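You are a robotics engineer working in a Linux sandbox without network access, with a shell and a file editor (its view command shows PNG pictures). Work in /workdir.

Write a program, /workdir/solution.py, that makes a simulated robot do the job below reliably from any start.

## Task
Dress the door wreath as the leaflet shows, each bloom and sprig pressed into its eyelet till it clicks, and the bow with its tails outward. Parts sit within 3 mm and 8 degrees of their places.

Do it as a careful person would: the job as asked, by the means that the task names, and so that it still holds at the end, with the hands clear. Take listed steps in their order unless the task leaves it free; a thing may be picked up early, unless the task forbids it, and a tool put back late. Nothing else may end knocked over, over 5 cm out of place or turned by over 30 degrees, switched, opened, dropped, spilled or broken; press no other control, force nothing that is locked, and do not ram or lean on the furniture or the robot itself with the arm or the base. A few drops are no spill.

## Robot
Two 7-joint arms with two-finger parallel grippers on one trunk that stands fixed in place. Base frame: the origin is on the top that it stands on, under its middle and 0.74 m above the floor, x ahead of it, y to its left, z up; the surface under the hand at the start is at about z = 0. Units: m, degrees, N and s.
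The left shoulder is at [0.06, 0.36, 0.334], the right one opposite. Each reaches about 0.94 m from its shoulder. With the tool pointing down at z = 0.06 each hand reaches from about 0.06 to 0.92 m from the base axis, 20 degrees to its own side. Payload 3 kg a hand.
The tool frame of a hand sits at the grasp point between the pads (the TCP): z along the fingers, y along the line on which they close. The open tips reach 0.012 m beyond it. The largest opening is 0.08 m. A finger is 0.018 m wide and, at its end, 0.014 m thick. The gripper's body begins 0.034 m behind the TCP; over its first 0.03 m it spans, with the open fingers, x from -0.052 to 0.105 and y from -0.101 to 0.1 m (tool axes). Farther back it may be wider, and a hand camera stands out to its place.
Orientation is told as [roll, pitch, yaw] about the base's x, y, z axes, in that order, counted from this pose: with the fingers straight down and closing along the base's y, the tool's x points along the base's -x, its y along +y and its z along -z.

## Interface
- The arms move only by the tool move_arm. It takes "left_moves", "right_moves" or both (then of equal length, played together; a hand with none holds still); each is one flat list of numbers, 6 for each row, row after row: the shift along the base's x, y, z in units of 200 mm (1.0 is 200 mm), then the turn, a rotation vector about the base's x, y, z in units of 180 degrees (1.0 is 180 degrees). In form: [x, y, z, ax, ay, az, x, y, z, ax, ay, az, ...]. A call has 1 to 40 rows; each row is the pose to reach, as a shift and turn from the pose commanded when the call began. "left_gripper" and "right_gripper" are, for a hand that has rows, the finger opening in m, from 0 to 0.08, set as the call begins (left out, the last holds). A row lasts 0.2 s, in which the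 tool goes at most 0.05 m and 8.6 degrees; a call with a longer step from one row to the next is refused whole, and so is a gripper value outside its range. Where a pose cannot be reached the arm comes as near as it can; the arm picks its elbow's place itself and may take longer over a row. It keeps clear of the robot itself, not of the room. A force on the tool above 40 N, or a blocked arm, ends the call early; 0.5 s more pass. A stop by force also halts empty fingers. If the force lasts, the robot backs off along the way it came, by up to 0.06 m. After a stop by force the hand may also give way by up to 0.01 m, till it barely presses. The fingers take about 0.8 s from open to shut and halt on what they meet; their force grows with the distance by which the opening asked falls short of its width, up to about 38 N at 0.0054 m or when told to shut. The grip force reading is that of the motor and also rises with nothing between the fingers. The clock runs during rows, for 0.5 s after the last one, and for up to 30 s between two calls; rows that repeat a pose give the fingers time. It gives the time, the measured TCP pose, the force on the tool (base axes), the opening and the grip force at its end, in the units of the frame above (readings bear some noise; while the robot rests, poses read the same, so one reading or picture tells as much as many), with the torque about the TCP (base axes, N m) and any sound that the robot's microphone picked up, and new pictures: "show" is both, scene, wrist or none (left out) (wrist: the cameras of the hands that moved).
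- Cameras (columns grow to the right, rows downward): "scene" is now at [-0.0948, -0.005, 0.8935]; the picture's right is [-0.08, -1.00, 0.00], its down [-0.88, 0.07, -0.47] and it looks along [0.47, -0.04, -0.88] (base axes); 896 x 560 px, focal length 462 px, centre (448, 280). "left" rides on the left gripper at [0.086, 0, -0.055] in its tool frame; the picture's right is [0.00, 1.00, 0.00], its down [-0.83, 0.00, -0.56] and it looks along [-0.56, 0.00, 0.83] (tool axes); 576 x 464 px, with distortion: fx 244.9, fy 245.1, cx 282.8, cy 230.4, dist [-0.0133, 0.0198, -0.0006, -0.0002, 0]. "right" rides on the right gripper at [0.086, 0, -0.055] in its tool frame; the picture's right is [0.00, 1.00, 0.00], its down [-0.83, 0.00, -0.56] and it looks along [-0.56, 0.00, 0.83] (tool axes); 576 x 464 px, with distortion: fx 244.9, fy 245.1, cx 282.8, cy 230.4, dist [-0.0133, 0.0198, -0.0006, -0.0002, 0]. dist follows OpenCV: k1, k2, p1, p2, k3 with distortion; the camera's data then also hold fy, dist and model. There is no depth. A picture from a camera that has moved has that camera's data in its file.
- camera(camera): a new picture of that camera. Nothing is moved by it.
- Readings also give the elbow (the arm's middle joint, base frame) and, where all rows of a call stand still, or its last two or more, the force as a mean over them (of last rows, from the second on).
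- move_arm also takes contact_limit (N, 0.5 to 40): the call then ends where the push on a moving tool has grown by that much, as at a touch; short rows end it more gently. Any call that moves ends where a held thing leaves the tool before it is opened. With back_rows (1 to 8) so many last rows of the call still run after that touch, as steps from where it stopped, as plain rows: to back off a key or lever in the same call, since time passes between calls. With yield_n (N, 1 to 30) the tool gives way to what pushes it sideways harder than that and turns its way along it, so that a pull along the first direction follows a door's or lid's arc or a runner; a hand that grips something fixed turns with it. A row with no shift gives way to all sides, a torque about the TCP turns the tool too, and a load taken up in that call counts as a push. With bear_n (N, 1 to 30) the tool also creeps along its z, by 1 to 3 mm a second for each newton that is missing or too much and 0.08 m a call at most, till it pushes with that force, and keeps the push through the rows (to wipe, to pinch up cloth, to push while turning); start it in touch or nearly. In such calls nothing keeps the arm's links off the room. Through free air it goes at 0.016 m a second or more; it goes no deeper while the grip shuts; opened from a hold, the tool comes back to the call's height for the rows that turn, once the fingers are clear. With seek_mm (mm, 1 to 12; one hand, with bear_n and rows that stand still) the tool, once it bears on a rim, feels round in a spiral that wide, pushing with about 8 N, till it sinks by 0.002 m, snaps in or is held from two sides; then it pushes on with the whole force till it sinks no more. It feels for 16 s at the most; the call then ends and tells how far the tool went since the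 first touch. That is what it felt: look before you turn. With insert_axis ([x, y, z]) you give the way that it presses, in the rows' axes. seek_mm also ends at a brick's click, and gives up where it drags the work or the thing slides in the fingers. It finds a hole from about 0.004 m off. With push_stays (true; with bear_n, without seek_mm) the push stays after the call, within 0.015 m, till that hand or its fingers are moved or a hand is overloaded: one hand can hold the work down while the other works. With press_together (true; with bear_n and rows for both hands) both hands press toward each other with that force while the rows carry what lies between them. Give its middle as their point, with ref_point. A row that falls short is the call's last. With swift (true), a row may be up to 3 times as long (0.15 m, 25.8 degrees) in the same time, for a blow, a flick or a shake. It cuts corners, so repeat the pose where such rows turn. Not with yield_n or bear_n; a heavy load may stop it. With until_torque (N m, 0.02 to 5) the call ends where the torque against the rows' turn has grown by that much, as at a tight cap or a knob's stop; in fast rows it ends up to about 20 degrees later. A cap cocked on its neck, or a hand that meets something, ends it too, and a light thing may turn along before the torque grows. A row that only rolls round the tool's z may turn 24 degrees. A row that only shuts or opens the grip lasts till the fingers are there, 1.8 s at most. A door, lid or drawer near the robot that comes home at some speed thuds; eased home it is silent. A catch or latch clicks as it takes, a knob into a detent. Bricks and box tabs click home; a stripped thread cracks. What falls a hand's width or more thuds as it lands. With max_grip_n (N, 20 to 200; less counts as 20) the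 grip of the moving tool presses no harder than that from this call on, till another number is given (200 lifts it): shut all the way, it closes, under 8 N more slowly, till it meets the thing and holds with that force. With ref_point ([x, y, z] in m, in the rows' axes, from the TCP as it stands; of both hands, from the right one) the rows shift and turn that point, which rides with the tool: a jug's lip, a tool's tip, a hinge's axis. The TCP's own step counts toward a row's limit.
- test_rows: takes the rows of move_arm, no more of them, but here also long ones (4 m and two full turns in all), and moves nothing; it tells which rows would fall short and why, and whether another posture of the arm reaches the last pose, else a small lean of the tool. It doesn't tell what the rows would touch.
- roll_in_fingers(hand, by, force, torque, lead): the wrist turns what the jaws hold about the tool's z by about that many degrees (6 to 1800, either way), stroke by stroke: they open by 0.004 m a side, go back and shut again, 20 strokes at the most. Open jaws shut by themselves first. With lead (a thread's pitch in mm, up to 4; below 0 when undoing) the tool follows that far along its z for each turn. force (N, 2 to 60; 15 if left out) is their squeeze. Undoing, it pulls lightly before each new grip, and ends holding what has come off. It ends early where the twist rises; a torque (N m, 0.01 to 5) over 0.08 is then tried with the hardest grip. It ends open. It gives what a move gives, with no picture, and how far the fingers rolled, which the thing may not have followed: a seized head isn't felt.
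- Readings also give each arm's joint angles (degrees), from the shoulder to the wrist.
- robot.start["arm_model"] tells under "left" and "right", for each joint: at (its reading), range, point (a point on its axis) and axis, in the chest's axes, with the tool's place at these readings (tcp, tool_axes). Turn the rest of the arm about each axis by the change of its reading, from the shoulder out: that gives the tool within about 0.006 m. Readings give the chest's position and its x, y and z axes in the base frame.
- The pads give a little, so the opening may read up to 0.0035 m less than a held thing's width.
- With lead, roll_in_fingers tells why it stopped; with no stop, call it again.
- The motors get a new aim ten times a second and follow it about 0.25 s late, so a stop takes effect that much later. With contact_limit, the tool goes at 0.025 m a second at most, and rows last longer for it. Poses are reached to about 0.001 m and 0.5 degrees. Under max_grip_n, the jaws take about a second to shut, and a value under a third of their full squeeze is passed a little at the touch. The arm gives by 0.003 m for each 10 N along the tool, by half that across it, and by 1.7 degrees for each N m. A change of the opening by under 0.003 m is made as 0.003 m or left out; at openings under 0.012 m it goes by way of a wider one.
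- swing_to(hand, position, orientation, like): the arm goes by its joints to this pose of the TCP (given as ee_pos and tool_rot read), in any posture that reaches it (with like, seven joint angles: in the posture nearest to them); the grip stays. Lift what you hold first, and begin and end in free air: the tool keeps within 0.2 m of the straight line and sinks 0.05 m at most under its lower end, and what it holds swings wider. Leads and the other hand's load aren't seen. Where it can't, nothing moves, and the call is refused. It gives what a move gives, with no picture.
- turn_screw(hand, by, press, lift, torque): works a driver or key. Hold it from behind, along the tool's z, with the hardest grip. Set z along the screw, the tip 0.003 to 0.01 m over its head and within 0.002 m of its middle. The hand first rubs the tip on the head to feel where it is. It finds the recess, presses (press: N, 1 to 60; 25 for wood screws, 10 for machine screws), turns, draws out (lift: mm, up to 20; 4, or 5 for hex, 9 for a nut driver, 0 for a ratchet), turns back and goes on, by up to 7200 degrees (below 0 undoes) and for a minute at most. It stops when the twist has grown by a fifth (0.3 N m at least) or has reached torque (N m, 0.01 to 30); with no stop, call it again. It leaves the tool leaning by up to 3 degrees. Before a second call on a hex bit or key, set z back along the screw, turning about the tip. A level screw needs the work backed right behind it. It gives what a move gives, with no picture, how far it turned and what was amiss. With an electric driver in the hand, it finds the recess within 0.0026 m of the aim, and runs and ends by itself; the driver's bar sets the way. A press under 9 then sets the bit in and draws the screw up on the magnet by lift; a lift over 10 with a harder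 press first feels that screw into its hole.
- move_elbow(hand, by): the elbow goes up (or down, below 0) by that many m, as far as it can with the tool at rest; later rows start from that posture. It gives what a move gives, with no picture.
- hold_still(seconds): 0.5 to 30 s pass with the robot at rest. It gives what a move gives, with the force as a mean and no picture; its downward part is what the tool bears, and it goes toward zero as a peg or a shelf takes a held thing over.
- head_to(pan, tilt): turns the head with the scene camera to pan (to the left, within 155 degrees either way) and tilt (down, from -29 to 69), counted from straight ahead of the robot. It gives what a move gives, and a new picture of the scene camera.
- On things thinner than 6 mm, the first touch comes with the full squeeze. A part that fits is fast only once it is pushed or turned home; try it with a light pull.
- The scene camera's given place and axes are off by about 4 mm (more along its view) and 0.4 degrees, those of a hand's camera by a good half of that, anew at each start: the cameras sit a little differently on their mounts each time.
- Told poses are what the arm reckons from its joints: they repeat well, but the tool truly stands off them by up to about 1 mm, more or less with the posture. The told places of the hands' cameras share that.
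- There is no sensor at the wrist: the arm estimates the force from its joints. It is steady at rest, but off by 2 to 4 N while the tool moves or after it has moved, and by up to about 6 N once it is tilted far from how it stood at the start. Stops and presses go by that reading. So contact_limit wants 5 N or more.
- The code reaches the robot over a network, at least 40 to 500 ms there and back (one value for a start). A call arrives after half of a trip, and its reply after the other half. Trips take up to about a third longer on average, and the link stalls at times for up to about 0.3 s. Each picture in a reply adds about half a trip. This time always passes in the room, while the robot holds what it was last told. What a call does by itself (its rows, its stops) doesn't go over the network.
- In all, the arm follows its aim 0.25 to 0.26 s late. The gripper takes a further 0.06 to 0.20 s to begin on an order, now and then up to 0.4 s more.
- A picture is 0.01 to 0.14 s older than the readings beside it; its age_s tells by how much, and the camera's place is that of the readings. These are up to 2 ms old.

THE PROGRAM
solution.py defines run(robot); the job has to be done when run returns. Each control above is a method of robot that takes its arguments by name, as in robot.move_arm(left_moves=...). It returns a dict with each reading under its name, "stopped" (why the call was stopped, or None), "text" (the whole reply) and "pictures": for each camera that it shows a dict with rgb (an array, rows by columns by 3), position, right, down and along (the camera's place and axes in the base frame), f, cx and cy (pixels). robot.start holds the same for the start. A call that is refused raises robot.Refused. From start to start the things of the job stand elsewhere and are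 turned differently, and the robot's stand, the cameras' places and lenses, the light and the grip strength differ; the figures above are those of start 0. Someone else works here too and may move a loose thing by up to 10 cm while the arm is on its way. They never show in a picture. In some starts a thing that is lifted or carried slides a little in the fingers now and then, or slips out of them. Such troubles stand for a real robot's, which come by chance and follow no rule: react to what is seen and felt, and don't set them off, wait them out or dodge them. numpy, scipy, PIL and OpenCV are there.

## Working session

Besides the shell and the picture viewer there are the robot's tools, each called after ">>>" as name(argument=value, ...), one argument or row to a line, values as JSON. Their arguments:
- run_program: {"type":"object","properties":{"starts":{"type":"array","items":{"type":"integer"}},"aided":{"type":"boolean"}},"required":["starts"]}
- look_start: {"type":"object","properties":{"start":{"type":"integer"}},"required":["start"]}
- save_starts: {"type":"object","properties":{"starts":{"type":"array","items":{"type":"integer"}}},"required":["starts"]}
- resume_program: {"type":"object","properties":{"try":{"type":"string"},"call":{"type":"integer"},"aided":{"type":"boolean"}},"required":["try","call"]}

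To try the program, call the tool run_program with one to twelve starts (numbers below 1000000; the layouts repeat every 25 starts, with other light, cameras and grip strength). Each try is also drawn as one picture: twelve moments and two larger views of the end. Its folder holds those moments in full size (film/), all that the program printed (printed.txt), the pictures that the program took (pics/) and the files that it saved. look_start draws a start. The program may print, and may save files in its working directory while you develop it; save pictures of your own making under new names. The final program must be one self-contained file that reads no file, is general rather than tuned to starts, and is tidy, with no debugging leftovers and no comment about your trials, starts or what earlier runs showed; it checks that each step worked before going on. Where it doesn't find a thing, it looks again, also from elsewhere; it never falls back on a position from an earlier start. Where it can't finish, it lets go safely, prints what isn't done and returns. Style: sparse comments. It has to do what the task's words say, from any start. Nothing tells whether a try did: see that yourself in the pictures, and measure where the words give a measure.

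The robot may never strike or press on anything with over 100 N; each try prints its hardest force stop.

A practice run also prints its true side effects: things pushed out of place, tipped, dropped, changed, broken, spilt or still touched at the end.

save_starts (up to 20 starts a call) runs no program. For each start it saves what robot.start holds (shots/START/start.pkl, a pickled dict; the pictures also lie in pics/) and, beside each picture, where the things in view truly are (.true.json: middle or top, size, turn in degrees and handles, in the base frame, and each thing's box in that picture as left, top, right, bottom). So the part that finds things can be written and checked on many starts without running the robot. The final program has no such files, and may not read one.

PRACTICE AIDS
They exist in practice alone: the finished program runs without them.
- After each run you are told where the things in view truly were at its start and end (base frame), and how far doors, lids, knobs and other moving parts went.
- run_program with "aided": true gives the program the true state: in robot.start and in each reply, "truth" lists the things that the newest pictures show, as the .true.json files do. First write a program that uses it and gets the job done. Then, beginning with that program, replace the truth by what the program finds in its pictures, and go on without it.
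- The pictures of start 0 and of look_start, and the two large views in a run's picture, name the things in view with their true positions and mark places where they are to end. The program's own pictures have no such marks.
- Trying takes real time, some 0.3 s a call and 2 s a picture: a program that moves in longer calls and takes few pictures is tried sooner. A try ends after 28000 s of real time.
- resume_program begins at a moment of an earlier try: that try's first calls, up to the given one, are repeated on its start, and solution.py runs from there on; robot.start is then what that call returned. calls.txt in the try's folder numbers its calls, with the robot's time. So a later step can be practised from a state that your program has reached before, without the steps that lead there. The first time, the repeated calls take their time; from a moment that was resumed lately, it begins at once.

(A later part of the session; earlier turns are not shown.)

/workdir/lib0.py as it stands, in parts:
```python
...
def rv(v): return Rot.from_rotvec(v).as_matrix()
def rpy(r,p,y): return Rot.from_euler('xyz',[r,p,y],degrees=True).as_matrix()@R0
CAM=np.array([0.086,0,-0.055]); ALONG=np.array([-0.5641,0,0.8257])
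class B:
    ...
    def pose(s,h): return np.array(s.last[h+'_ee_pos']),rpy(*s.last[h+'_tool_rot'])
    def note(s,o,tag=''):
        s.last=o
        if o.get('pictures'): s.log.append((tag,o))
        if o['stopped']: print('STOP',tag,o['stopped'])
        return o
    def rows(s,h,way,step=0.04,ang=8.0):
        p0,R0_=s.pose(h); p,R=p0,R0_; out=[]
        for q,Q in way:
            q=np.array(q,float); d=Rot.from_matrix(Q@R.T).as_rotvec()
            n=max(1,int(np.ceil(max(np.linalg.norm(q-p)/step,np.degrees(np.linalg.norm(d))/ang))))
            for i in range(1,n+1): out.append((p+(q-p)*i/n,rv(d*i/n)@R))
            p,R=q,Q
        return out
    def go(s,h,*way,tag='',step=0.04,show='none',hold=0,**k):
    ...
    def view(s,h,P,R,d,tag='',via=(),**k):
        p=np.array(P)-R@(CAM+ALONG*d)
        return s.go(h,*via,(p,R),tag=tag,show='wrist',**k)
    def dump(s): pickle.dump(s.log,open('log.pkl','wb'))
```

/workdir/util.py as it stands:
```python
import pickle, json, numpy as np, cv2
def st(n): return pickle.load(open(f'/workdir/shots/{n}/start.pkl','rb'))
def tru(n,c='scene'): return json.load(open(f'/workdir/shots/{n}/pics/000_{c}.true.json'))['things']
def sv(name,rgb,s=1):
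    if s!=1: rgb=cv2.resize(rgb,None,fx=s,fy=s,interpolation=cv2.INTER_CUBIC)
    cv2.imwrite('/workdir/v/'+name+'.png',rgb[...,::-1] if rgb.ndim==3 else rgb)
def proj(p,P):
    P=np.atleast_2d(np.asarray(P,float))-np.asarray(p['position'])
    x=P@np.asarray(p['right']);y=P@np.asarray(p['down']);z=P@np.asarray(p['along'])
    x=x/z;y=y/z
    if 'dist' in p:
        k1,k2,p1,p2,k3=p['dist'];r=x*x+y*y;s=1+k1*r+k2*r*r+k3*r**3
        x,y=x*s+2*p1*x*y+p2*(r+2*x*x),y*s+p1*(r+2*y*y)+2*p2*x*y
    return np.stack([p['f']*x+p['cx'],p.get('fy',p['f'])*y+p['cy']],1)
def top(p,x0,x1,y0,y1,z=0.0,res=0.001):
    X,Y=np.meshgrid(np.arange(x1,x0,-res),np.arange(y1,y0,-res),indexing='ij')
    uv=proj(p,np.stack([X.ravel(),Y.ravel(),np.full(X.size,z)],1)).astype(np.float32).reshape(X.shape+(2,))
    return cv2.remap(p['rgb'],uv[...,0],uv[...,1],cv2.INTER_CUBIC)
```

```bash
cd /workdir; ls runs/004_start0 runs/004_start0/pics; cat runs/004_start0/printed.txt | head -40; cat runs/004_start0/calls.txt | cut -c1-200; cat >> util.py <<'E'
import glob
def rundir(n): return glob.glob(f'/workdir/runs/{n:03d}_*')
def log(d): return pickle.load(open(d+'/log.pkl','rb'))
def grid(ims,c):
    h=max(i.shape[0] for i in ims); w=max(i.shape[1] for i in ims)
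    ims=[np.pad(i,((0,h-i.shape[0]),(0,w-i.shape[1]),(0,0))) for i in ims]
    while len(ims)%c: ims.append(np.zeros_like(ims[0]))
    return np.vstack([np.hstack(ims[i:i+c]) for i in range(0,len(ims),c)])
def lab(im,t,s=0.6):
    im=np.ascontiguousarray(im).copy(); cv2.putText(im,str(t),(4,int(26*s)+2),0,s,(255,255,0),2 if s>0.5 else 1); return im
E
python3 -c "
from util import *
L=log(rundir(4)[0])
ims=[lab(p['rgb'],t) for t,o in L for c,p in o['pictures'].items() if c!='scene']
sv('a',grid(ims,4))
"
```

```text
runs/004_start0:
calls.txt
film
film.png
log.pkl
pics
printed.txt
solution.py

runs/004_start0/pics:
000_left.json
000_left.png
000_right.json
000_right.png
000_scene.json
000_scene.png
003_left.json
003_left.png
005_left.json
005_left.png
006_left.json
006_left.png
007_left.json
007_left.png
010_left.json
010_left.png
011_left.json
011_left.png
013_left.json
013_left.png
014_left.json
014_left.png
017_right.json
017_right.png
019_right.json
019_right.png
022_scene.json
022_scene.png
 left t 1.8 err mm [-0.4 -0.1 -0.2] deg 0.3 F [2.8, -1.7, 0.4] w 0.0799 0.1 [3.1, -55.1, -2.7, 159.5, -2.1, 75.3, 2.1]
 right t 4.7 err mm [-0.3 -0.2 -0.4] deg 0.1 F [0.1, -0.6, -0.3] w 0.0799 0.1 [5.4, -55.1, -4.5, 159.5, -3.8, 75.3, 3.7]
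ring left t 7.4 err mm [-1.3  0.2 -0.1] deg 0.3 F [0.7, -0.9, 0.6] w 0.0799 0.0 [21.7, -25.4, 43.1, 153.6, 22.9, 48.1, 46.1]
time: 7.4
left_ee_pos: [0.2355, 0.0112, 0.2374]
left_tool_rot: [0.3, -0.1, 0.0]
left_force: [0.7, -0.9, 0.6]
left_ft_torque: [0.05, 0.21, -0.08]
left_grip_width: 0.0799
left_finger_force: 0.0
left_joint angles: [21.7, -25.4, 43.1, 153.6, 22.9, 48.1, 46.1]
left_elbow: [-0.0359, 0.3378, 0.6449]
right_ee_pos: [0.3301, -0.36, 0.3598]
right_tool_rot: [-0.1, -0.1, 0.0]
right_force: [0.4, -0.1, -0.3]
right_ft_torque: [0.16, 0.17, -0.01]
right_grip_width: 0.0799
right_finger_force: 0.0
right_joint angles: [5.4, -54.9, -4.4, 159.4, -3.8, 75.4, 3.8]
right_elbow: [-0.15, -0.3859, 0.583]
left joints allow a turn about the tool's z of: [280.0, -100.0]
chest position: [0.0, -0.0001, 0.3341]
chest axes: [[1.0, 0.0, 0.0], [0.0, 1.0, 0.0], [0.0, 0.0, 1.0]]
head pan, tilt: [-4.4, 61.7]
dict_keys(['stopped', 'text', 'time', 'left_ee_pos', 'left_tool_rot', 'left_force', 'left_ft_torque', 'left_grip_width', 'left_finger_force', 'left_joint angles', 'left_elbow', 'right_ee_pos', 'right_tool_rot', 'right_force', 'right_ft_torque', 'right_grip_width', 'right_finger_force', 'right_joint angles', 'right_elbow', "left joints allow a turn about the tool's z of", 'chest position', 'chest axes', 'head pan, tilt', 'truth', 'pictures'])
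ringtop left t 9.2 err mm [1.3 0.  0.4] deg 0.4 F [1.7, -2.2, 0.6] w 0.0799 0.0 [9.9, 17.1, 31.0, 123.0, 14.4, 69.3, 33.4]
slot left t 11.1 err mm [-0.6  0.6 -0.3] deg 0.6 F [0.3, -1.9, 0.0] w 0.0799 0.2 [32.5, 8.2, 28.4, 158.1, -15.9, 14.7, 76.4]
slot2 left t 12.5 err mm [-0.1 -0.6  0.1] deg 0.6 F [1.3, -0.7, -0.6] w 0.0799 0.0 [14.3, 19.2, 39.7, 148.1, 7.3, 29.2, 46.4]
 left t 14.5 err mm [-0.1  0.6  0.1] deg 0.6 F [0.7, -1.1, -0.7] w 0.0799 0.0 [4.2, -21.3, 32.9, 170.5, 24.6, 29.9, 13.6]
bow left t 16.4 err mm [ 0.3  0.4 -0.8] deg 0.5 F [-0.6, -1.9, 0.1] w 0.0799 0.0 [-17.4, 3.4, 25.2, 154.4, -4.3, 22.6, 12.1]
bow2 left t 18.0 err mm [ 0.  -0.8  0.8] deg 0.3 F [1.6, -2.4, -0.7] w 0.0799 0.0 [-15.0, 26.9, 21.8, 122.9, -7.1, 62.0, 11.9]
sprigud left t 20.4 err mm [-0.2 -0.4 -0.6] deg 0.1 F [0.6, -2.9, 0.8] w 0.0799 0.1 [-29.6, -3.9, 10.0, 172.8, 4.1, 11.1, -23.7]
sprigud2 left t 22.8 err mm [0.1 0.1 0. ] deg 0.2 F [0.8, -1.3, 1.1] w 0.0799 0.1 [-35.8, -4.1, 16.5, 172.9, 5.4, 11.1, 35.5]
 left t 25.4 err mm [0.  0.3 0.2] deg 0.3 F [1.8, -1.8, -0.1] w 0.0799 0.0 [-34.2, -57.9, 38.9, 170.6, 35.7, 65.3, -27.9]
leaf right t 28.7 err mm [-0.9  0.6  0.6] deg 0.4 F [0.2, -0.4, -0.3] w 0.0799 0.1 [5.9, -4.8, 31.2, 142.6, -20.6, 27.3, 54.5]
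 right t 30.3 err mm [ 0.7 -0.1 -0.1] deg 0.7 F [1.2, -0.1, -0.3] w 0.0799 0.1 [18.0, -21.4, 23.5, 152.9, 11.4, 46.7, 32.1]
pom right t 33.2 err mm [72.8 50.  59.3] deg 34.9 F [0.0, 0.2, 1.0] w 0.0799 0.1 [-10.5, -77.5, 78.6, 173.6, 77.0, 78.5, -59.2]
 right t 35.5 err mm [-0.2  0.1  1. ] deg 0.4 F [0.2, 0.3, -0.2] w 0.0799 0.0 [-29.6, -84.1, 61.6, 163.9, 61.1, 91.6, -15.2]
taken
1 1.8 s move_arm
2 4.7 s move_arm
3 7.4 s move_arm
4 9.2 s move_arm
5 11.1 s move_arm
6 12.5 s move_arm
7 14.5 s move_arm
8 16.4 s move_arm
9 18.0 s move_arm
10 20.4 s move_arm
11 22.8 s move_arm
12 25.4 s move_arm
13 28.7 s move_arm
14 30.3 s move_arm
15 33.2 s move_arm
16 35.5 s move_arm
17 35.7 s camera
```

View /workdir/v/a.png

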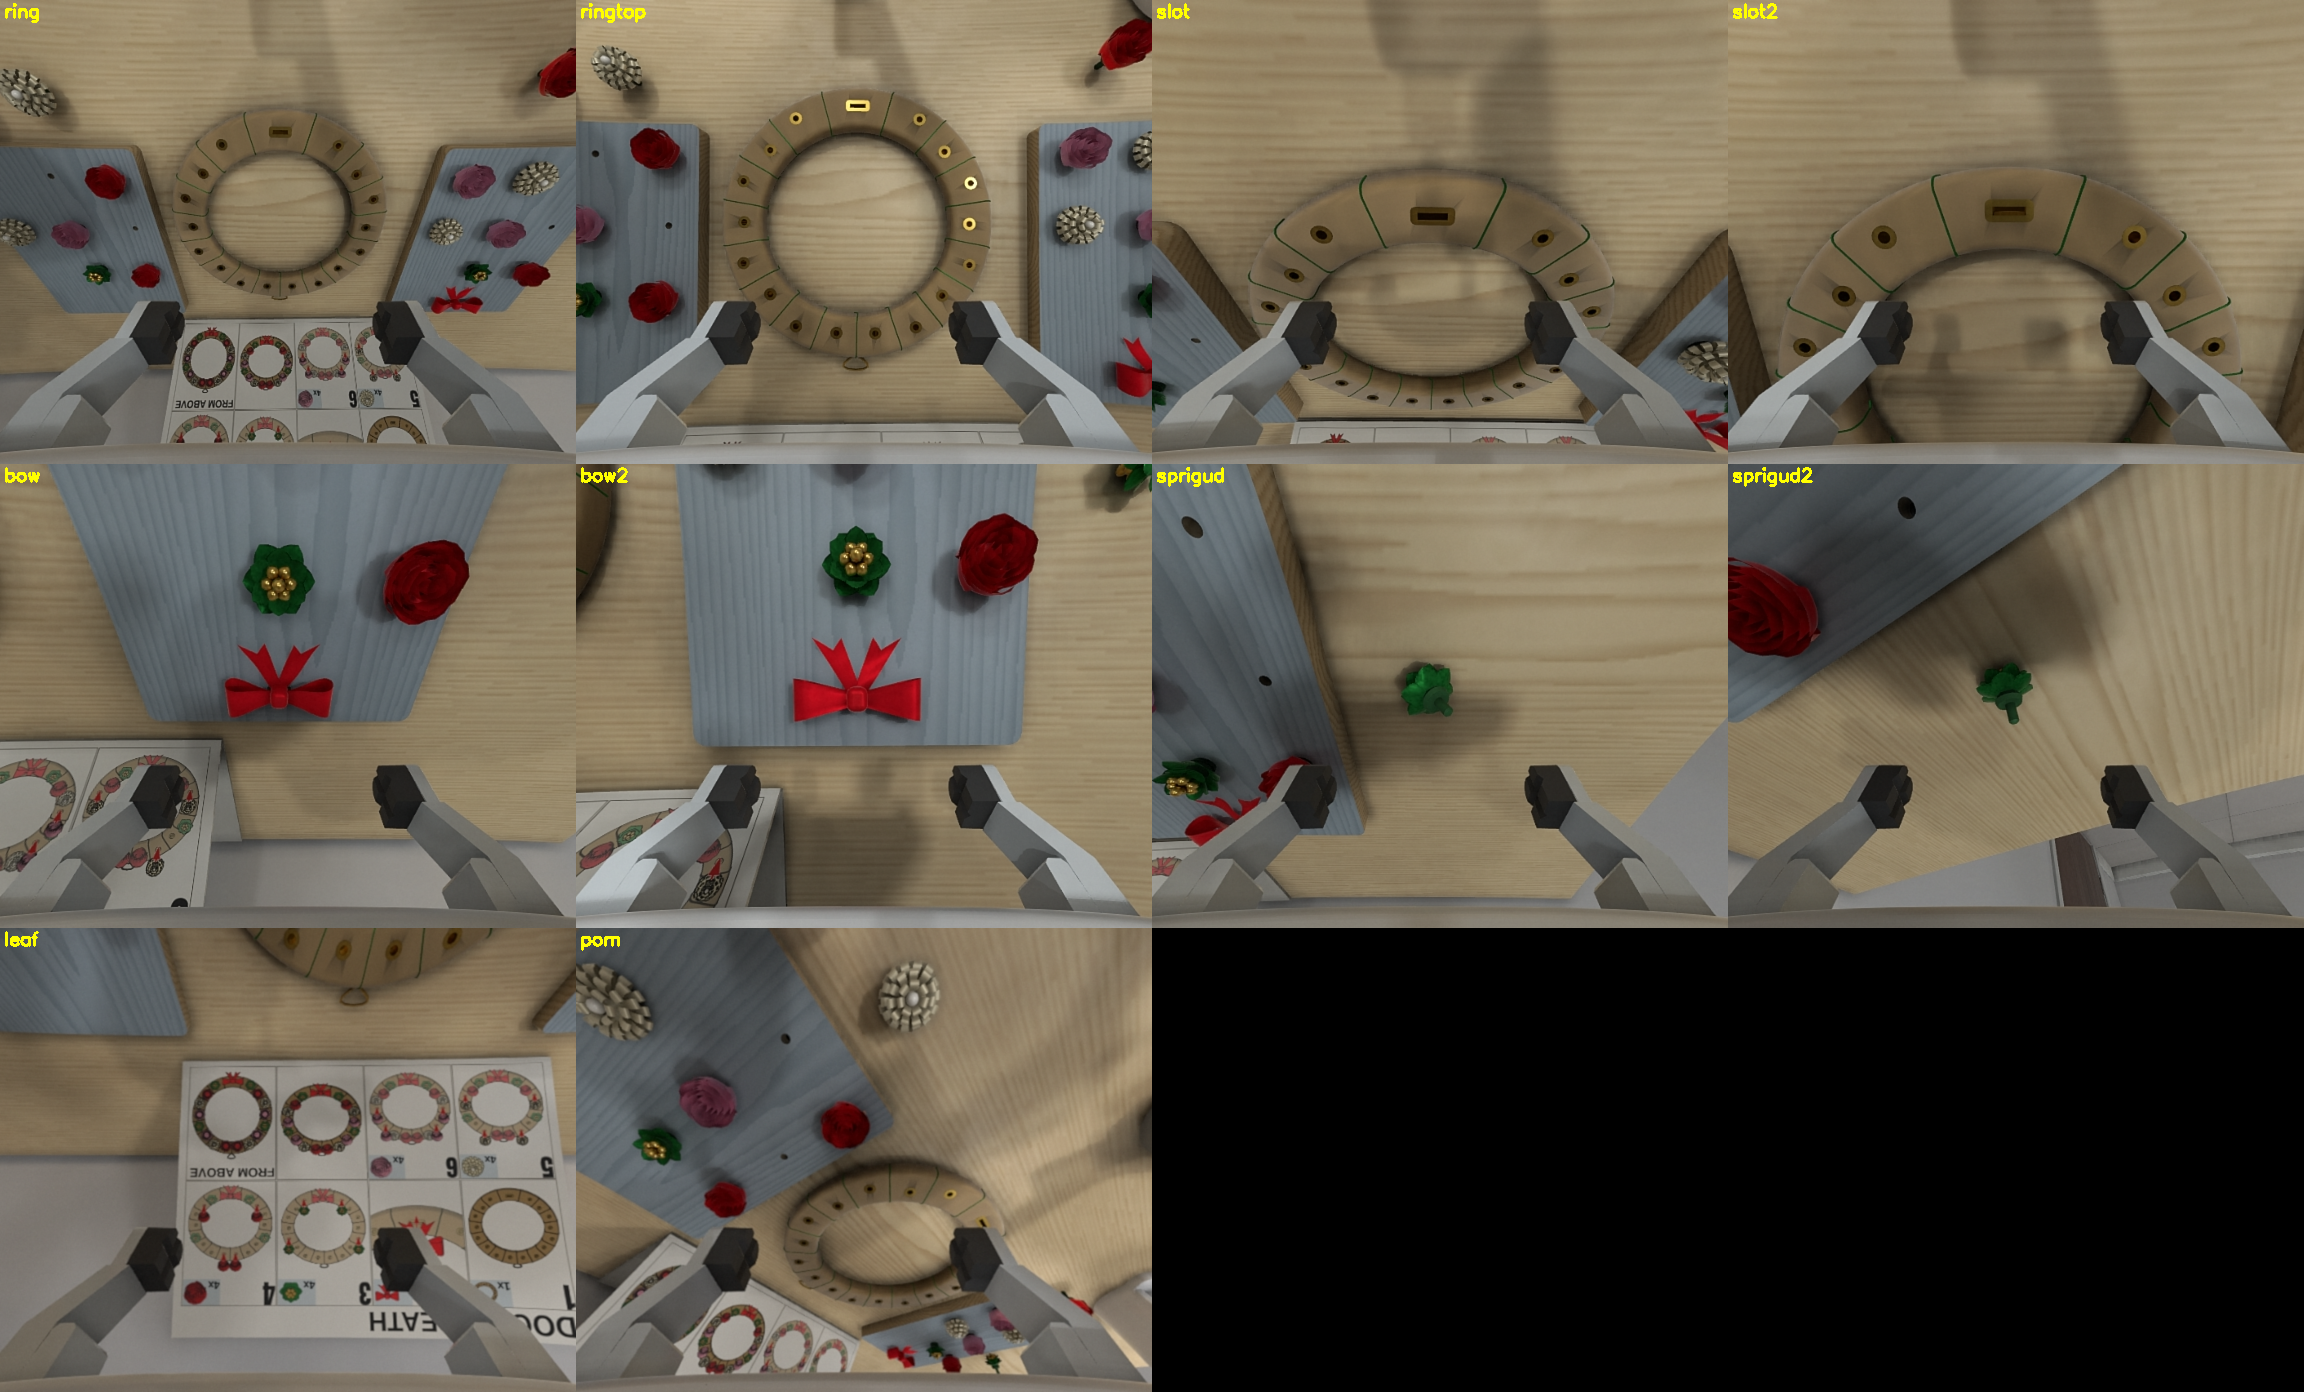

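View /workdir/runs/004_start0/film.png

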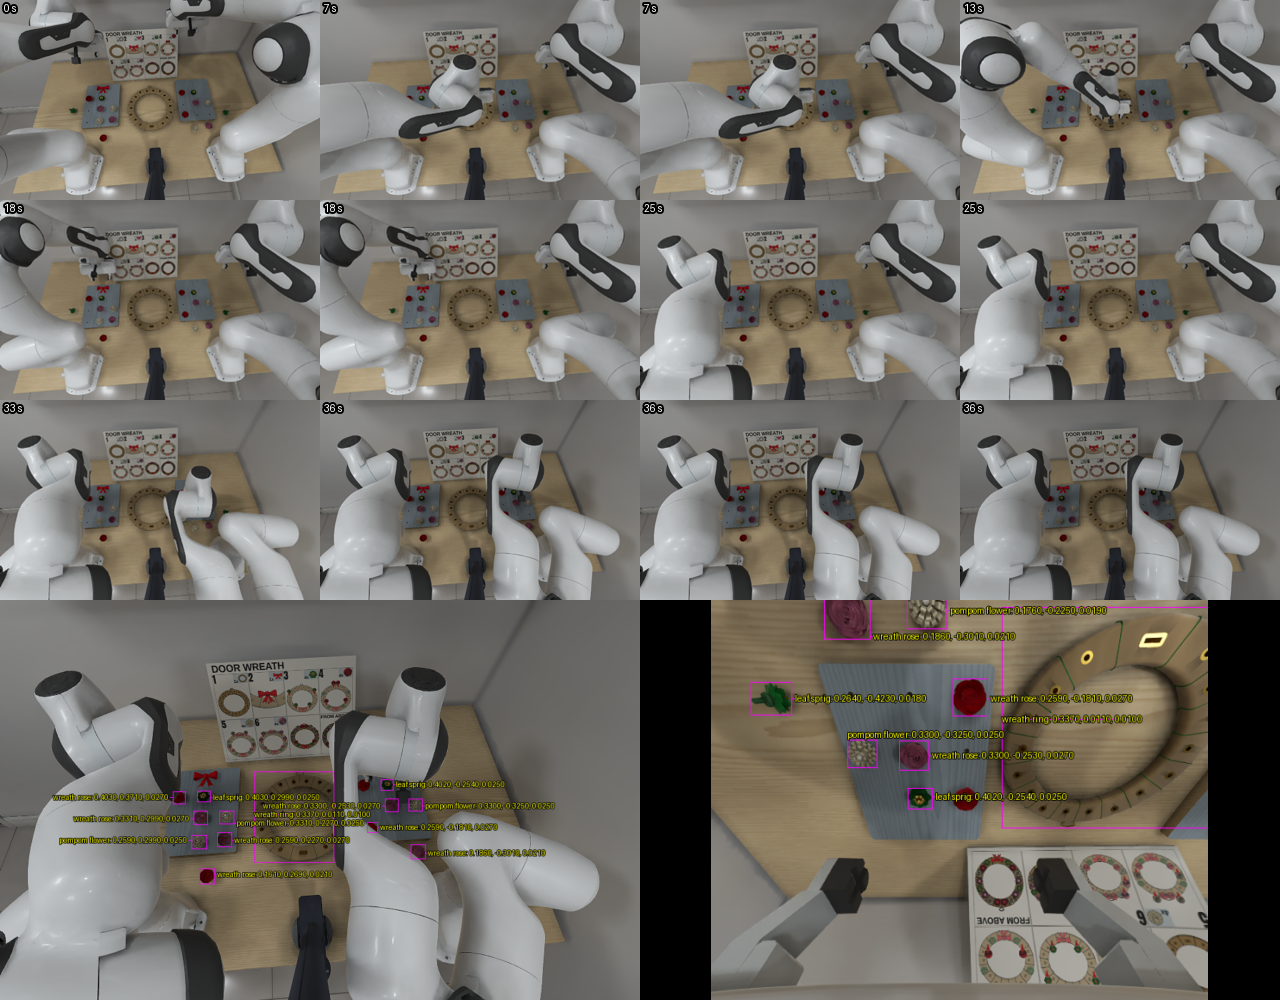

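```bash
cd /workdir; cat lib0.py > solution.py; cat >> solution.py <<'E'
def run(robot):
    b=B(robot)
    try:
        for h in ('left','right'):
            p,R=b.pose(h); b.go(h,([p[0],p[1],0.38],R),([0.35,0.3 if h=='left' else -0.3,0.3],R))
        P=np.array([0.33,0.06,0.2])
        Rr=rpy(0,-56,90)
        for d in (0.19,):
            L=b.rows('right',[(P-Rr@(CAM+ALONG*d),Rr)])
            base=b.pose('right')
            f=np.concatenate([np.r_[(p-base[0])/0.2,Rot.from_matrix(R@base[1].T).as_rotvec()/np.pi] for p,R in L])
            o=robot.test_rows(right_moves=[float(x) for x in f]); print(o)
        b.view('right',P-[0,0,0.01],Rr,0.17,'rv')
        for name,xy,yaw in (('sprig',(0.403,0.299),0),('rose',(0.403,0.371),90),('pom',(0.331,0.227),0),('bow',(0.4555,0.299),90)):
            R=rpy(0,0,yaw)
            if name=='bow':
                b.go('left',([0.42,0.3,0.15],rpy(0,0,0)),([0.463,0.299,0.09],rpy(0,0,0)),show='wrist',tag='bowabove',left_gripper=0.08)
                break
            b.go('left',([*xy,0.15],R),([*xy,0.09],R),left_gripper=0.06)
            b.go('left',([*xy,0.037],R),tag=name+'_down',show='wrist',step=0.02)
            b.go('left',b.pose('left'),tag=name+'_grip',show='wrist',left_gripper=0.0,hold=6)
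            q=b.pose('left')[0]
            b.go('left',(q+[0,0,0.04],R),tag=name+'_lift',show='wrist',step=0.01)
            b.go('left',(q+[0,0,0.15],R),(P,rpy(0,0,90)),tag=name+'_P')
            b.note(robot.camera(camera='right'),name+'_side')
            print([t for t in b.last.get('truth',[]) if t['centre'][2]>0.1 and t['size'][0]<0.1])
            b.last=b.r.hold_still(seconds=0.5)
            b.go('left',(P+[0,0.06,0],rpy(0,0,90)),(P+[0,0.06,0],rpy(0,0,0)),tag=name+'_P2')
            b.note(robot.camera(camera='right'),name+'_side2')
            b.last=b.r.hold_still(seconds=0.5)
            b.go('left',(q+[0,0,0.15],R),(q+[0,0,0.02],R))
            b.go('left',(q+[0,0,0.02],R))
            o=b.go('left',(q,R),step=0.004,contact_limit=6,tag='back'); print(o['text'][:300])
            b.go('left',b.pose('left'),left_gripper=0.06,hold=4)
            b.go('left',(q+[0,0,0.1],R),tag=name+'_after',show='wrist')
    finally: b.dump()
E

```

```text
(no output)
```

>>> run_program(
  starts=[0],
  aided=true,
)

```text
start 0: the program ran to its end; ended at 96 s after 50 calls; force stops 0; side effects: none; picture: runs/005_start0/film.png
truly, at the start (base frame, m): wreath ring middle [0.337, 0.011, 0.01], turned -91.0 degrees; leaf sprig middle [0.342, 0.468, 0.018], turned -111.0 degrees; wreath rose middle [0.259, -0.181, 0.027], turned -90.0 degrees; pompom flower middle [0.33, -0.325, 0.025], turned -90.0 degrees; wreath rose middle [0.259, 0.227, 0.027], turned -90.0 degrees; leaf sprig middle [0.403, 0.299, 0.025], turned -90.0 degrees; wreath rose middle [0.33, -0.253, 0.027], turned -90.0 degrees; pompom flower middle [0.259, 0.299, 0.025], turned -90.0 degrees; wreath rose middle [0.403, 0.371, 0.027], turned -90.0 degrees; leaf sprig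 middle [0.264, -0.423, 0.018], turned -143.0 degrees; wreath rose middle [0.161, 0.269, 0.021], turned 74.0 degrees; pompom flower middle [0.331, 0.227, 0.025], turned -90.0 degrees; wreath rose middle [0.186, -0.301, 0.021], turned 152.0 degrees; leaf sprig middle [0.402, -0.254, 0.025], turned -90.0 degrees; wreath rose middle [0.331, 0.299, 0.027], turned -90.0 degrees; pompom flower middle [0.176, -0.225, 0.019], turned 13.0 degrees
truly, at the end (base frame, m): wreath ring middle [0.337, 0.011, 0.01], turned -91.0 degrees; leaf sprig middle [0.342, 0.468, 0.018], turned -111.0 degrees; wreath rose middle [0.259, -0.181, 0.027], turned -90.0 degrees; pompom flower middle [0.33, -0.325, 0.025], turned -90.0 degrees; wreath rose middle [0.259, 0.227, 0.027], turned -90.0 degrees; leaf sprig middle [0.403, 0.299, 0.025], turned -90.0 degrees; wreath rose middle [0.33, -0.253, 0.027], turned -90.0 degrees; pompom flower middle [0.259, 0.299, 0.025], turned -90.0 degrees; wreath rose middle [0.403, 0.371, 0.027], turned -90.0 degrees; leaf sprig middle [0.264, -0.423, 0.018], turned -143.0 degrees; wreath rose middle [0.161, 0.269, 0.021], turned 74.0 degrees; pompom flower middle [0.331, 0.228, 0.025], turned -74.0 degrees; wreath rose middle [0.186, -0.301, 0.021], turned 152.0 degrees; leaf sprig middle [0.402, -0.254, 0.025], turned -90.0 degrees; wreath rose middle [0.331, 0.299, 0.027], turned -90.0 degrees; pompom flower middle [0.176, -0.225, 0.019], turned 13.0 degrees
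e: 38.1
left_joint angles: [-19.0, 14.0, 9.3, 162.3, -31.3, 4.4, 111.4]
left_elbow: [0.2109, 0.3982, 0.6211]
right
 left t 62.7 err mm [0.  0.1 0. ] deg 0.0 F [2.8, -0.9, 0.5] w 0.0598 0.1 [-19.0, 14.0, 9.3, 162.3, -31.3, 4.4, 111.4]
rose_after left t 64.0 err mm [ 0.1  0.4 -0.4] deg 0.2 F [1.1, -2.3, -0.7] w 0.0598 0.1 [-31.5, -12.4, 34.0, 166.2, 16.6, 24.9, 76.8]
 left t 67.6 err mm [ 0.5 -0.8  0.5] deg 0.4 F [1.0, -0.2, -0.1] w 0.0598 0.2 [-0.8, -5.6, 31.4, 172.9, 12.9, 12.0, 17.6]
pom_down left t 69.0 err mm [-0.3  0.8 -0.2] deg 0.1 F [0.7, -0.4, 0.2] w 0.0598 0.0 [10.2, 11.7, 3.9, 167.6, -44.3, 1.1, 58.2]
pom_grip left t 71.5 err mm [-0.1  0.   0.1] deg 0.0 F [1.2, -0.1, 1.3] w 0.0364 38.3 [10.1, 11.7, 4.0, 167.7, -44.2, 1.1, 58.1]
pom_lift left t 73.1 err mm [-0.1 -0.4 -0.3] deg 0.2 F [0.5, -1.2, -0.1] w 0.0364 38.2 [-14.1, -1.5, 42.4, 172.7, 6.9, 8.5, 21.2]
pom_P left t 77.0 err mm [0.2 1.8 0.2] deg 1.3 F [-2.0, 8.7, 2.7] w 0.0364 37.8 [-19.3, -32.9, 70.8, 152.2, 44.6, 48.0, 105.5]
[{'name': 'pompom flower', 'centre': [0.33, 0.063, 0.188], 'size': [0.038, 0.038, 0.037], 'yaw': 0.0, 'tilt': 1, 'foot_top_z': [0.169, 0.207]}]
pom_P2 left t 82.0 err mm [-0.2 -1.9 -0.2] deg 1.3 F [0.6, 0.3, 0.1] w 0.0357 37.9 [-0.6, -27.0, 47.5, 160.6, 29.0, 41.4, 21.9]
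 left t 86.0 err mm [-0.2  0.2  0.2] deg 0.3 F [0.5, -1.9, -1.4] w 0.0357 37.9 [-20.6, 7.1, 34.9, 169.3, -41.8, 6.6, 55.9]
 left t 87.0 err mm [0.  0.  0.4] deg 0.2 F [0.2, -1.4, -0.8] w 0.0357 38.1 [-21.1, 7.1, 35.3, 169.5, -41.2, 6.1, 55.1]
STOP back stopped in row 6 (left hand): the force on the tool changed by as much as was asked; the commanded pose now lies on the row's line, as far along as the tool got
back left t 89.2 err mm [ 0.  -0.2  0.1] deg 0.1 F [0.4, -2.5, 0.1] w 0.0357 38.1 [-8.3, 13.4, 18.5, 165.1, -62.0, 4.7, 71.6]
time: 89.2
left_ee_pos: [0.3306, 0.2276, 0.037]
left_tool_rot: [-0.1, 0.0, -0.1]
left_force: [0.4, -2.5, 0.1]
left_ft_torque: [0.31, 0.04, 0.03]
left_grip_width: 0.0357
left_finger_force: 38.1
left_joint angles: [-8.3, 13.4, 18.5, 165.1, -62.0, 4.7, 71.6]
left_elbow: [0.2111, 0.356, 0.6228]
right_ee
 left t 91.3 err mm [ 0.   0.  -0.1] deg 0.0 F [0.3, -2.3, -0.5] w 0.0595 0.0 [-8.3, 13.4, 18.5, 165.0, -62.1, 4.7, 71.6]
pom_after left t 93.7 err mm [ 0.6 -0.4 -0. ] deg 0.2 F [0.8, -0.8, -0.5] w 0.0595 0.1 [-11.9, -23.9, 49.5, 171.8, 38.0, 29.6, 0.8]
bowabove left t 95.5 err mm [0.1 0.7 0.7] deg 0.4 F [-0.2, -1.8, 0.1] w 0.0796 0.1 [-35.6, 10.1, 40.1, 153.8, -19.7, 19.9, 22.8]
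```

```bash
cd /workdir; head -22 runs/005_start0/printed.txt | cut -c1-420; python3 -c "
from util import *
L=log(rundir(5)[0])
D={t:o for t,o in L}
ims=[]
for n in ('sprig','rose','pom'):
    for s in ('_side','_side2'):
        im=D[n+s]['pictures']['right']['rgb'][182:292,228:338]
        ims.append(cv2.resize(im,None,fx=3.5,fy=3.5,interpolation=cv2.INTER_CUBIC))
    for s in ('_down','_lift'):
        im=D[n+s]['pictures']['left']['rgb'][240:394,206:360]
        ims.append(cv2.resize(im,None,fx=2.5,fy=2.5,interpolation=cv2.INTER_CUBIC))
sv('a',grid(ims,4))
"
```

```text
 left t 1.8 err mm [ 0.  -0.1 -0.4] deg 0.1 F [2.8, -1.4, 0.5] w 0.0799 0.1 [8.0, -46.3, 3.7, 163.9, 3.0, 62.1, 9.2]
 right t 4.3 err mm [-0.5 -0.4  0. ] deg 0.2 F [0.3, 0.6, -0.6] w 0.0799 0.1 [10.6, -46.4, 1.0, 164.0, 0.9, 62.0, 10.9]
{'stopped': None, 'text': 'every row is in reach', 'every row is in reach': '', 'truth': [{'name': 'wreath ring', 'centre': [0.337, 0.011, 0.01], 'size': [0.278, 0.297, 0.02], 'yaw': -91.0, 'tilt': 0, 'foot_top_z': [0.0, 0.02]}, {'name': 'leaf sprig', 'centre': [0.342, 0.468, 0.018], 'size': [0.036, 0.036, 0.037], 'yaw': -111.0, 'tilt': 150, 'foot_top_z': [-0.009, 0.045]}, {'name': 'wreath rose', 'centre': [0.259, -0
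rv right t 8.0 err mm [0.2 0.4 0.6] deg 0.3 F [0.1, -2.0, -1.2] w 0.0799 0.0 [51.2, -14.3, -6.1, 158.0, 103.5, 35.5, -136.8]
 left t 10.0 err mm [-0.2  0.4  0.7] deg 0.0 F [0.9, -1.3, 0.9] w 0.0598 0.0 [5.4, 0.5, 4.6, 165.2, -0.2, 14.3, 10.2]
sprig_down left t 11.3 err mm [-0.2 -1.  -0.4] deg 0.1 F [0.6, -1.2, -0.1] w 0.0598 0.1 [7.5, 13.6, 1.4, 162.9, -5.4, 3.5, 14.1]
sprig_grip left t 13.9 err mm [-0.2  0.3  0.2] deg 0.0 F [0.4, -1.4, -0.3] w 0.0337 37.5 [7.5, 13.5, 1.3, 163.0, -5.4, 3.4, 14.1]
sprig_lift left t 15.7 err mm [ 0.4  0.3 -0.4] deg 0.3 F [2.1, -1.4, 0.4] w 0.0337 38.5 [4.8, 3.9, 5.0, 164.6, -1.4, 11.8, 11.1]
sprig_P left t 19.5 err mm [ 0.4  1.4 -0.2] deg 1.1 F [-0.6, 9.7, 3.8] w 0.0337 37.4 [-6.5, -21.3, 57.3, 153.6, 29.0, 41.1, 116.3]
[{'name': 'leaf sprig', 'centre': [0.33, 0.063, 0.187], 'size': [0.036, 0.036, 0.037], 'yaw': 0.0, 'tilt': 2, 'foot_top_z': [0.168, 0.207]}]
sprig_P2 left t 24.6 err mm [-0.9 -1.2  0.4] deg 1.3 F [0.9, -1.2, -0.4] w 0.0337 37.6 [11.0, -23.4, 34.7, 161.6, 19.8, 38.7, 28.4]
 left t 28.6 err mm [1.  0.3 0.3] deg 0.3 F [-0.1, -2.7, 0.6] w 0.0337 37.9 [-5.7, 9.0, 12.2, 163.7, -13.1, 7.6, 19.2]
 left t 29.5 err mm [-0.9 -1.1 -0.3] deg 0.6 F [1.9, -1.6, -0.3] w 0.0337 38.0 [-3.5, 9.0, 10.2, 163.8, -15.1, 7.6, 21.9]
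STOP back stopped in row 4 (left hand): the force on the tool changed by as much as was asked; the commanded pose now lies on the row's line, as far along as the tool got
back left t 31.1 err mm [-0.4  0.   9.9] deg 0.3 F [1.2, -1.8, 0.0] w 0.0337 38.1 [-3.2, 11.4, 9.0, 163.2, -16.5, 5.7, 21.8]
time: 31.1
left_ee_pos: [0.4022, 0.2983, 0.0467]
left_tool_rot: [-0.2, -0.1, -0.2]
left_force: [1.2, -1.8, 0.0]
left_ft_torque: [0.17, 0.14, -0.09]
left_grip_width: 0.0337
left_finger_force: 38.1
```

View /workdir/v/a.png

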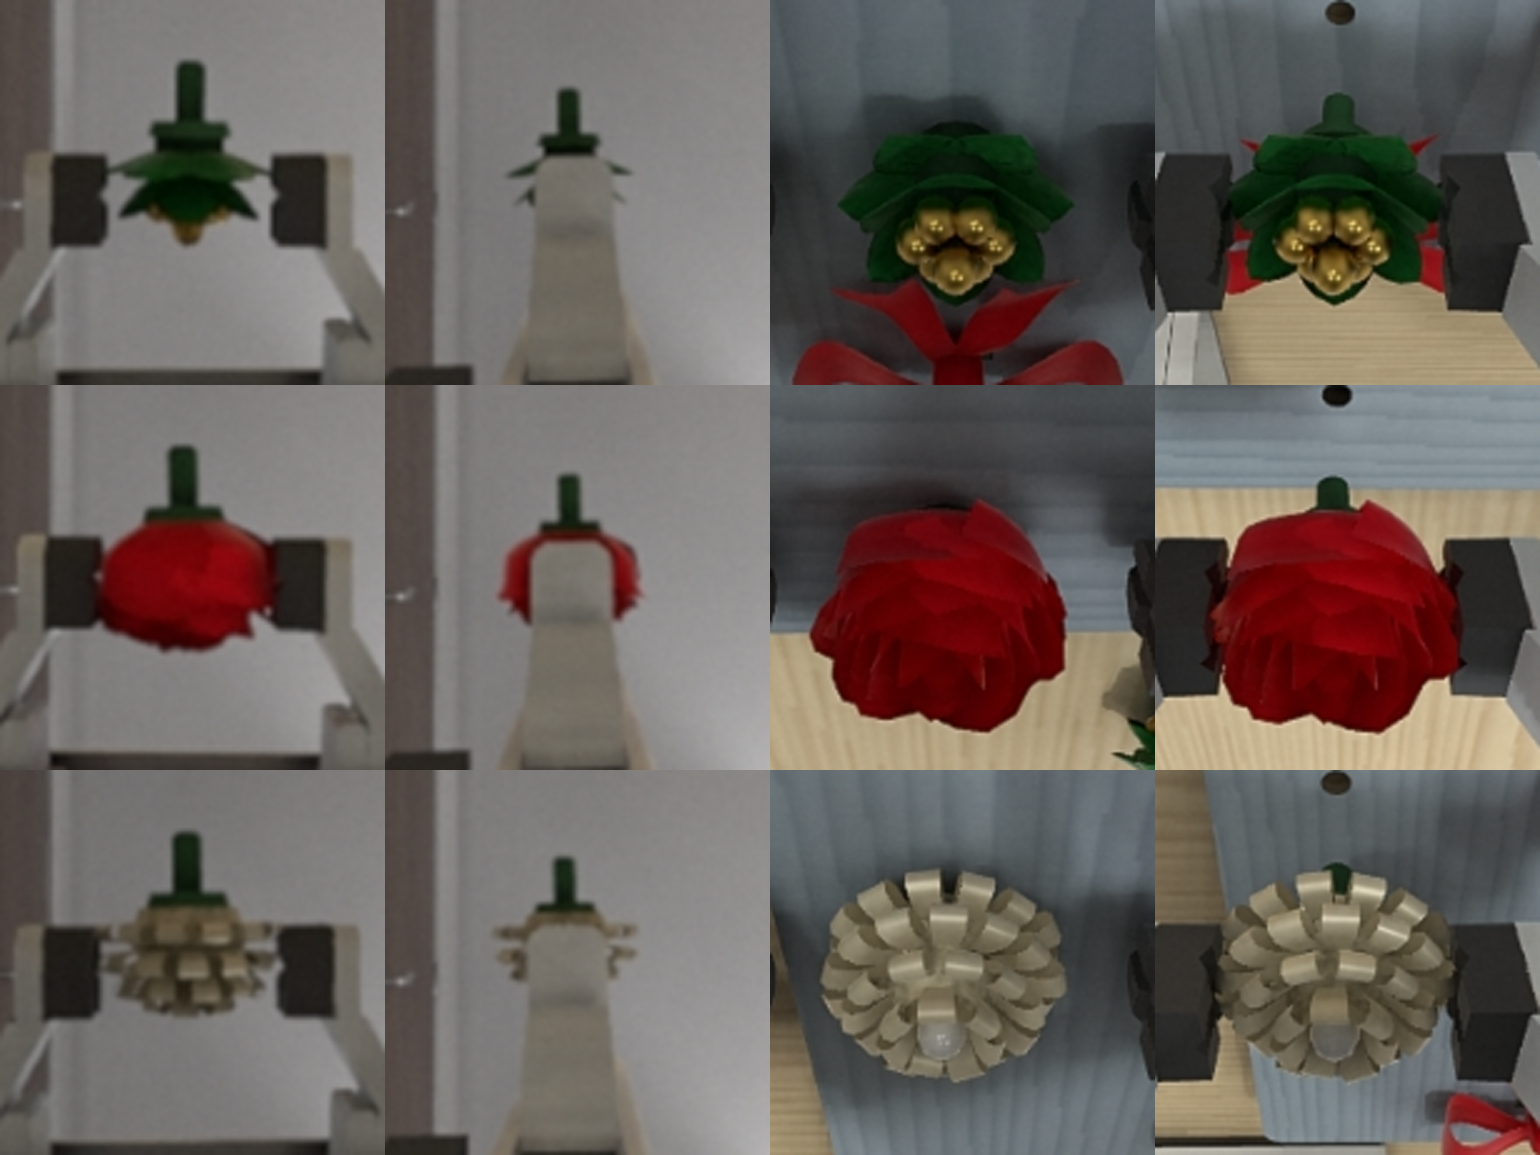

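```bash
cd /workdir; python3 -c "
from util import *
L=log(rundir(4)[0])
D={t:o for t,o in L}
p=D['ringtop']['pictures']['left']
a=top(p,0.18,0.5,-0.15,0.17,0.02,0.0005)
im=D['leaf']['pictures']['right']['rgb'][130:380,175:576][::-1,::-1]
b=cv2.resize(im,None,fx=2.56,fy=2.56,interpolation=cv2.INTER_CUBIC)
sv('a',np.hstack([a[:640],b[:640]]))
p=D['slot2']['pictures']['left']
a=top(p,0.19,0.28,-0.09,0.11,0.02,0.0002)
p=D['bow2']['pictures']['left']
b=top(p,0.41,0.50,0.25,0.35,0.03,0.0002)
sv('b',np.hstack([a[:449],b[:449]]))
"
```

```text
(no output)
```

View /workdir/v/a.png

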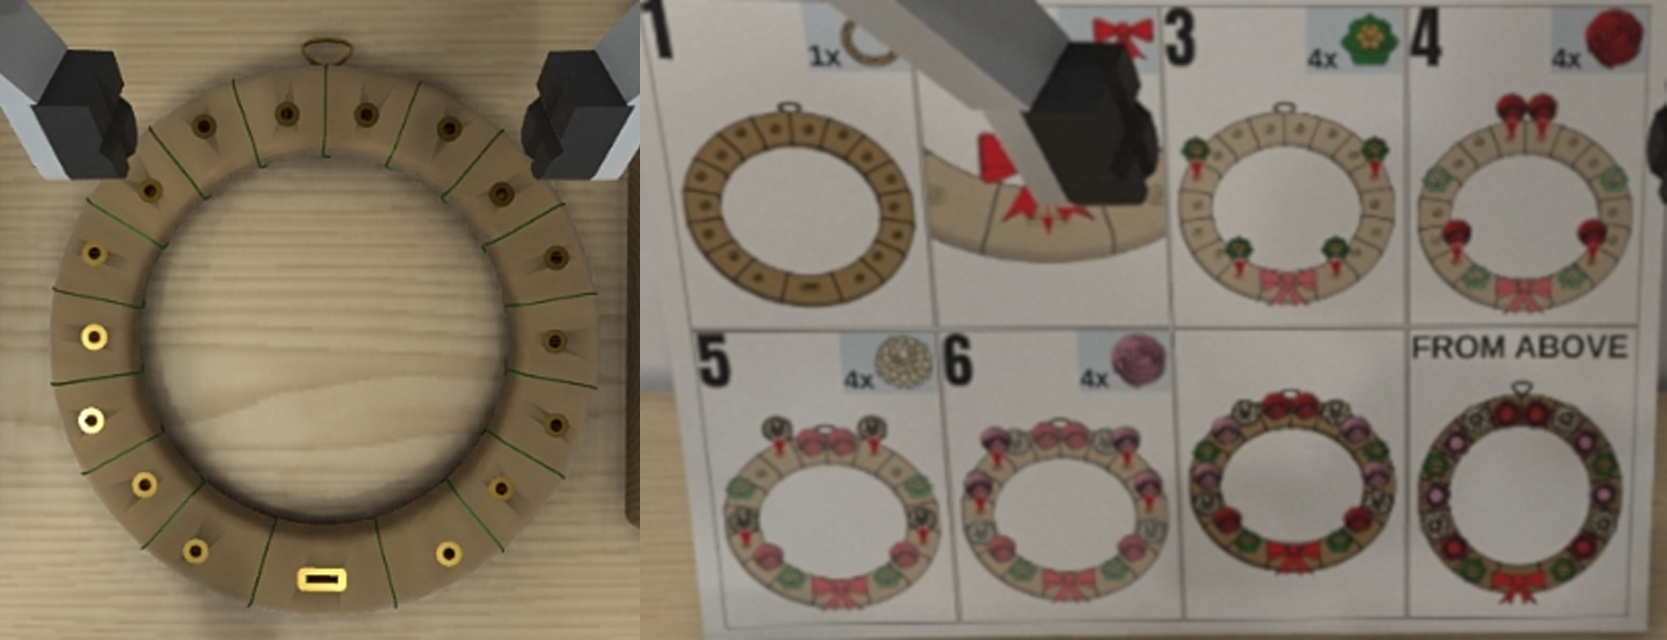

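View /workdir/v/b.png

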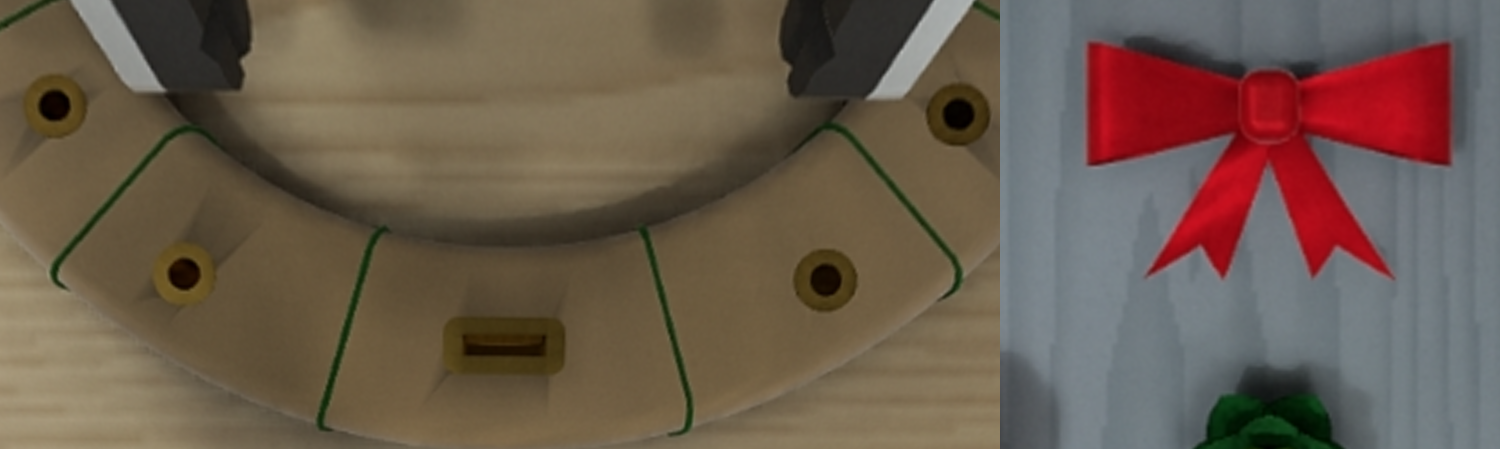

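```bash
cd /workdir; cat lib0.py > solution.py; cat >> solution.py <<'E'
def run(robot):
    b=B(robot)
    try:
        for h in ('left','right'):
            p,R=b.pose(h); b.go(h,([p[0],p[1],0.38],R),([0.35,0.4 if h=='left' else -0.4,0.3],R))
        C=np.array([0.337,0.011,0.02])
        for h in ('left','right'):
            s=1 if h=='left' else -1
            for yaw,z,d in ((0,0.2,(0,0)),(0,0.11,(-0.02,0)),(-s*60,0.11,(0,0)),(-s*120,0.11,(0,0)),(-s*170,0.11,(0.02,0)),(-s*90,0.18,(0,0)),(0,0.07,(-0.08,0)),(s*60,0.11,(0,0))):
                R=rpy(0,0,yaw); 
                p=np.array([C[0]+d[0],C[1]+d[1],z])
                via=[]
                if abs(yaw)>100 or z==0.18: via=[]
                b.go(h,(p,R),tag='cal',show='wrist',hold=2)
            b.go(h,([0.35,0.1*s,0.2],rpy(0,0,0)),([0.35,0.45*s,0.3],rpy(0,0,0)))
        # bow
        R=rpy(0,0,0); xy=(0.4645,0.299)
        b.go('left',([*xy,0.15],R),([*xy,0.09],R),left_gripper=0.08,show='wrist',tag='bow_above')
        b.go('left',([*xy,0.034],R),tag='bow_down',show='wrist',step=0.01,contact_limit=8)
        b.go('left',b.pose('left'),tag='bow_grip',show='wrist',left_gripper=0.0,hold=6)
        q=b.pose('left')[0]
        b.go('left',(q+[0,0,0.04],R),tag='bow_lift',show='wrist',step=0.01)
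        P=np.array([0.36,0.12,0.2])
        b.go('left',(q+[-0.05,0,0.15],R),(P,R),tag='bow_P')
        Rr=rpy(0,-56,90)
        b.view('right',P-[0,0,0.01],Rr,0.23,'hand_0')
        for yaw in (45,90,135,180):
            b.go('left',(P,rpy(0,0,yaw)),tag='bow_P')
            o=robot.camera(camera='right'); o.update({k:v for k,v in b.last.items() if k not in o}); b.note(o,'hand_%d'%yaw)
        b.go('left',(P,rpy(0,0,90)),(P,rpy(0,0,0)))
        b.go('right',([0.36,-0.3,0.3],rpy(0,0,0)))
        b.go('left',([0.36,0.05,0.25],rpy(-45,0,0)),([0.36,0.0,0.25],rpy(-90,0,0)),tag='horiz')
        b.go('right',([0.36,-0.2,0.25],rpy(45,0,0)),([0.36,-0.09,0.25],rpy(90,0,0)),tag='under',show='wrist')
        b.go('right',([0.36,-0.04,0.25],rpy(90,0,0)),tag='under2',show='wrist')
        for a in (45,90,135):
            b.go('right',([0.36,-0.04,0.25],rv([0,np.radians(a),0])@rpy(90,0,0)),tag='under3_%d'%a,show='wrist')
        b.note(robot.camera(camera='scene'),'scene')
    finally: b.dump()
E

```

```text
(no output)
```

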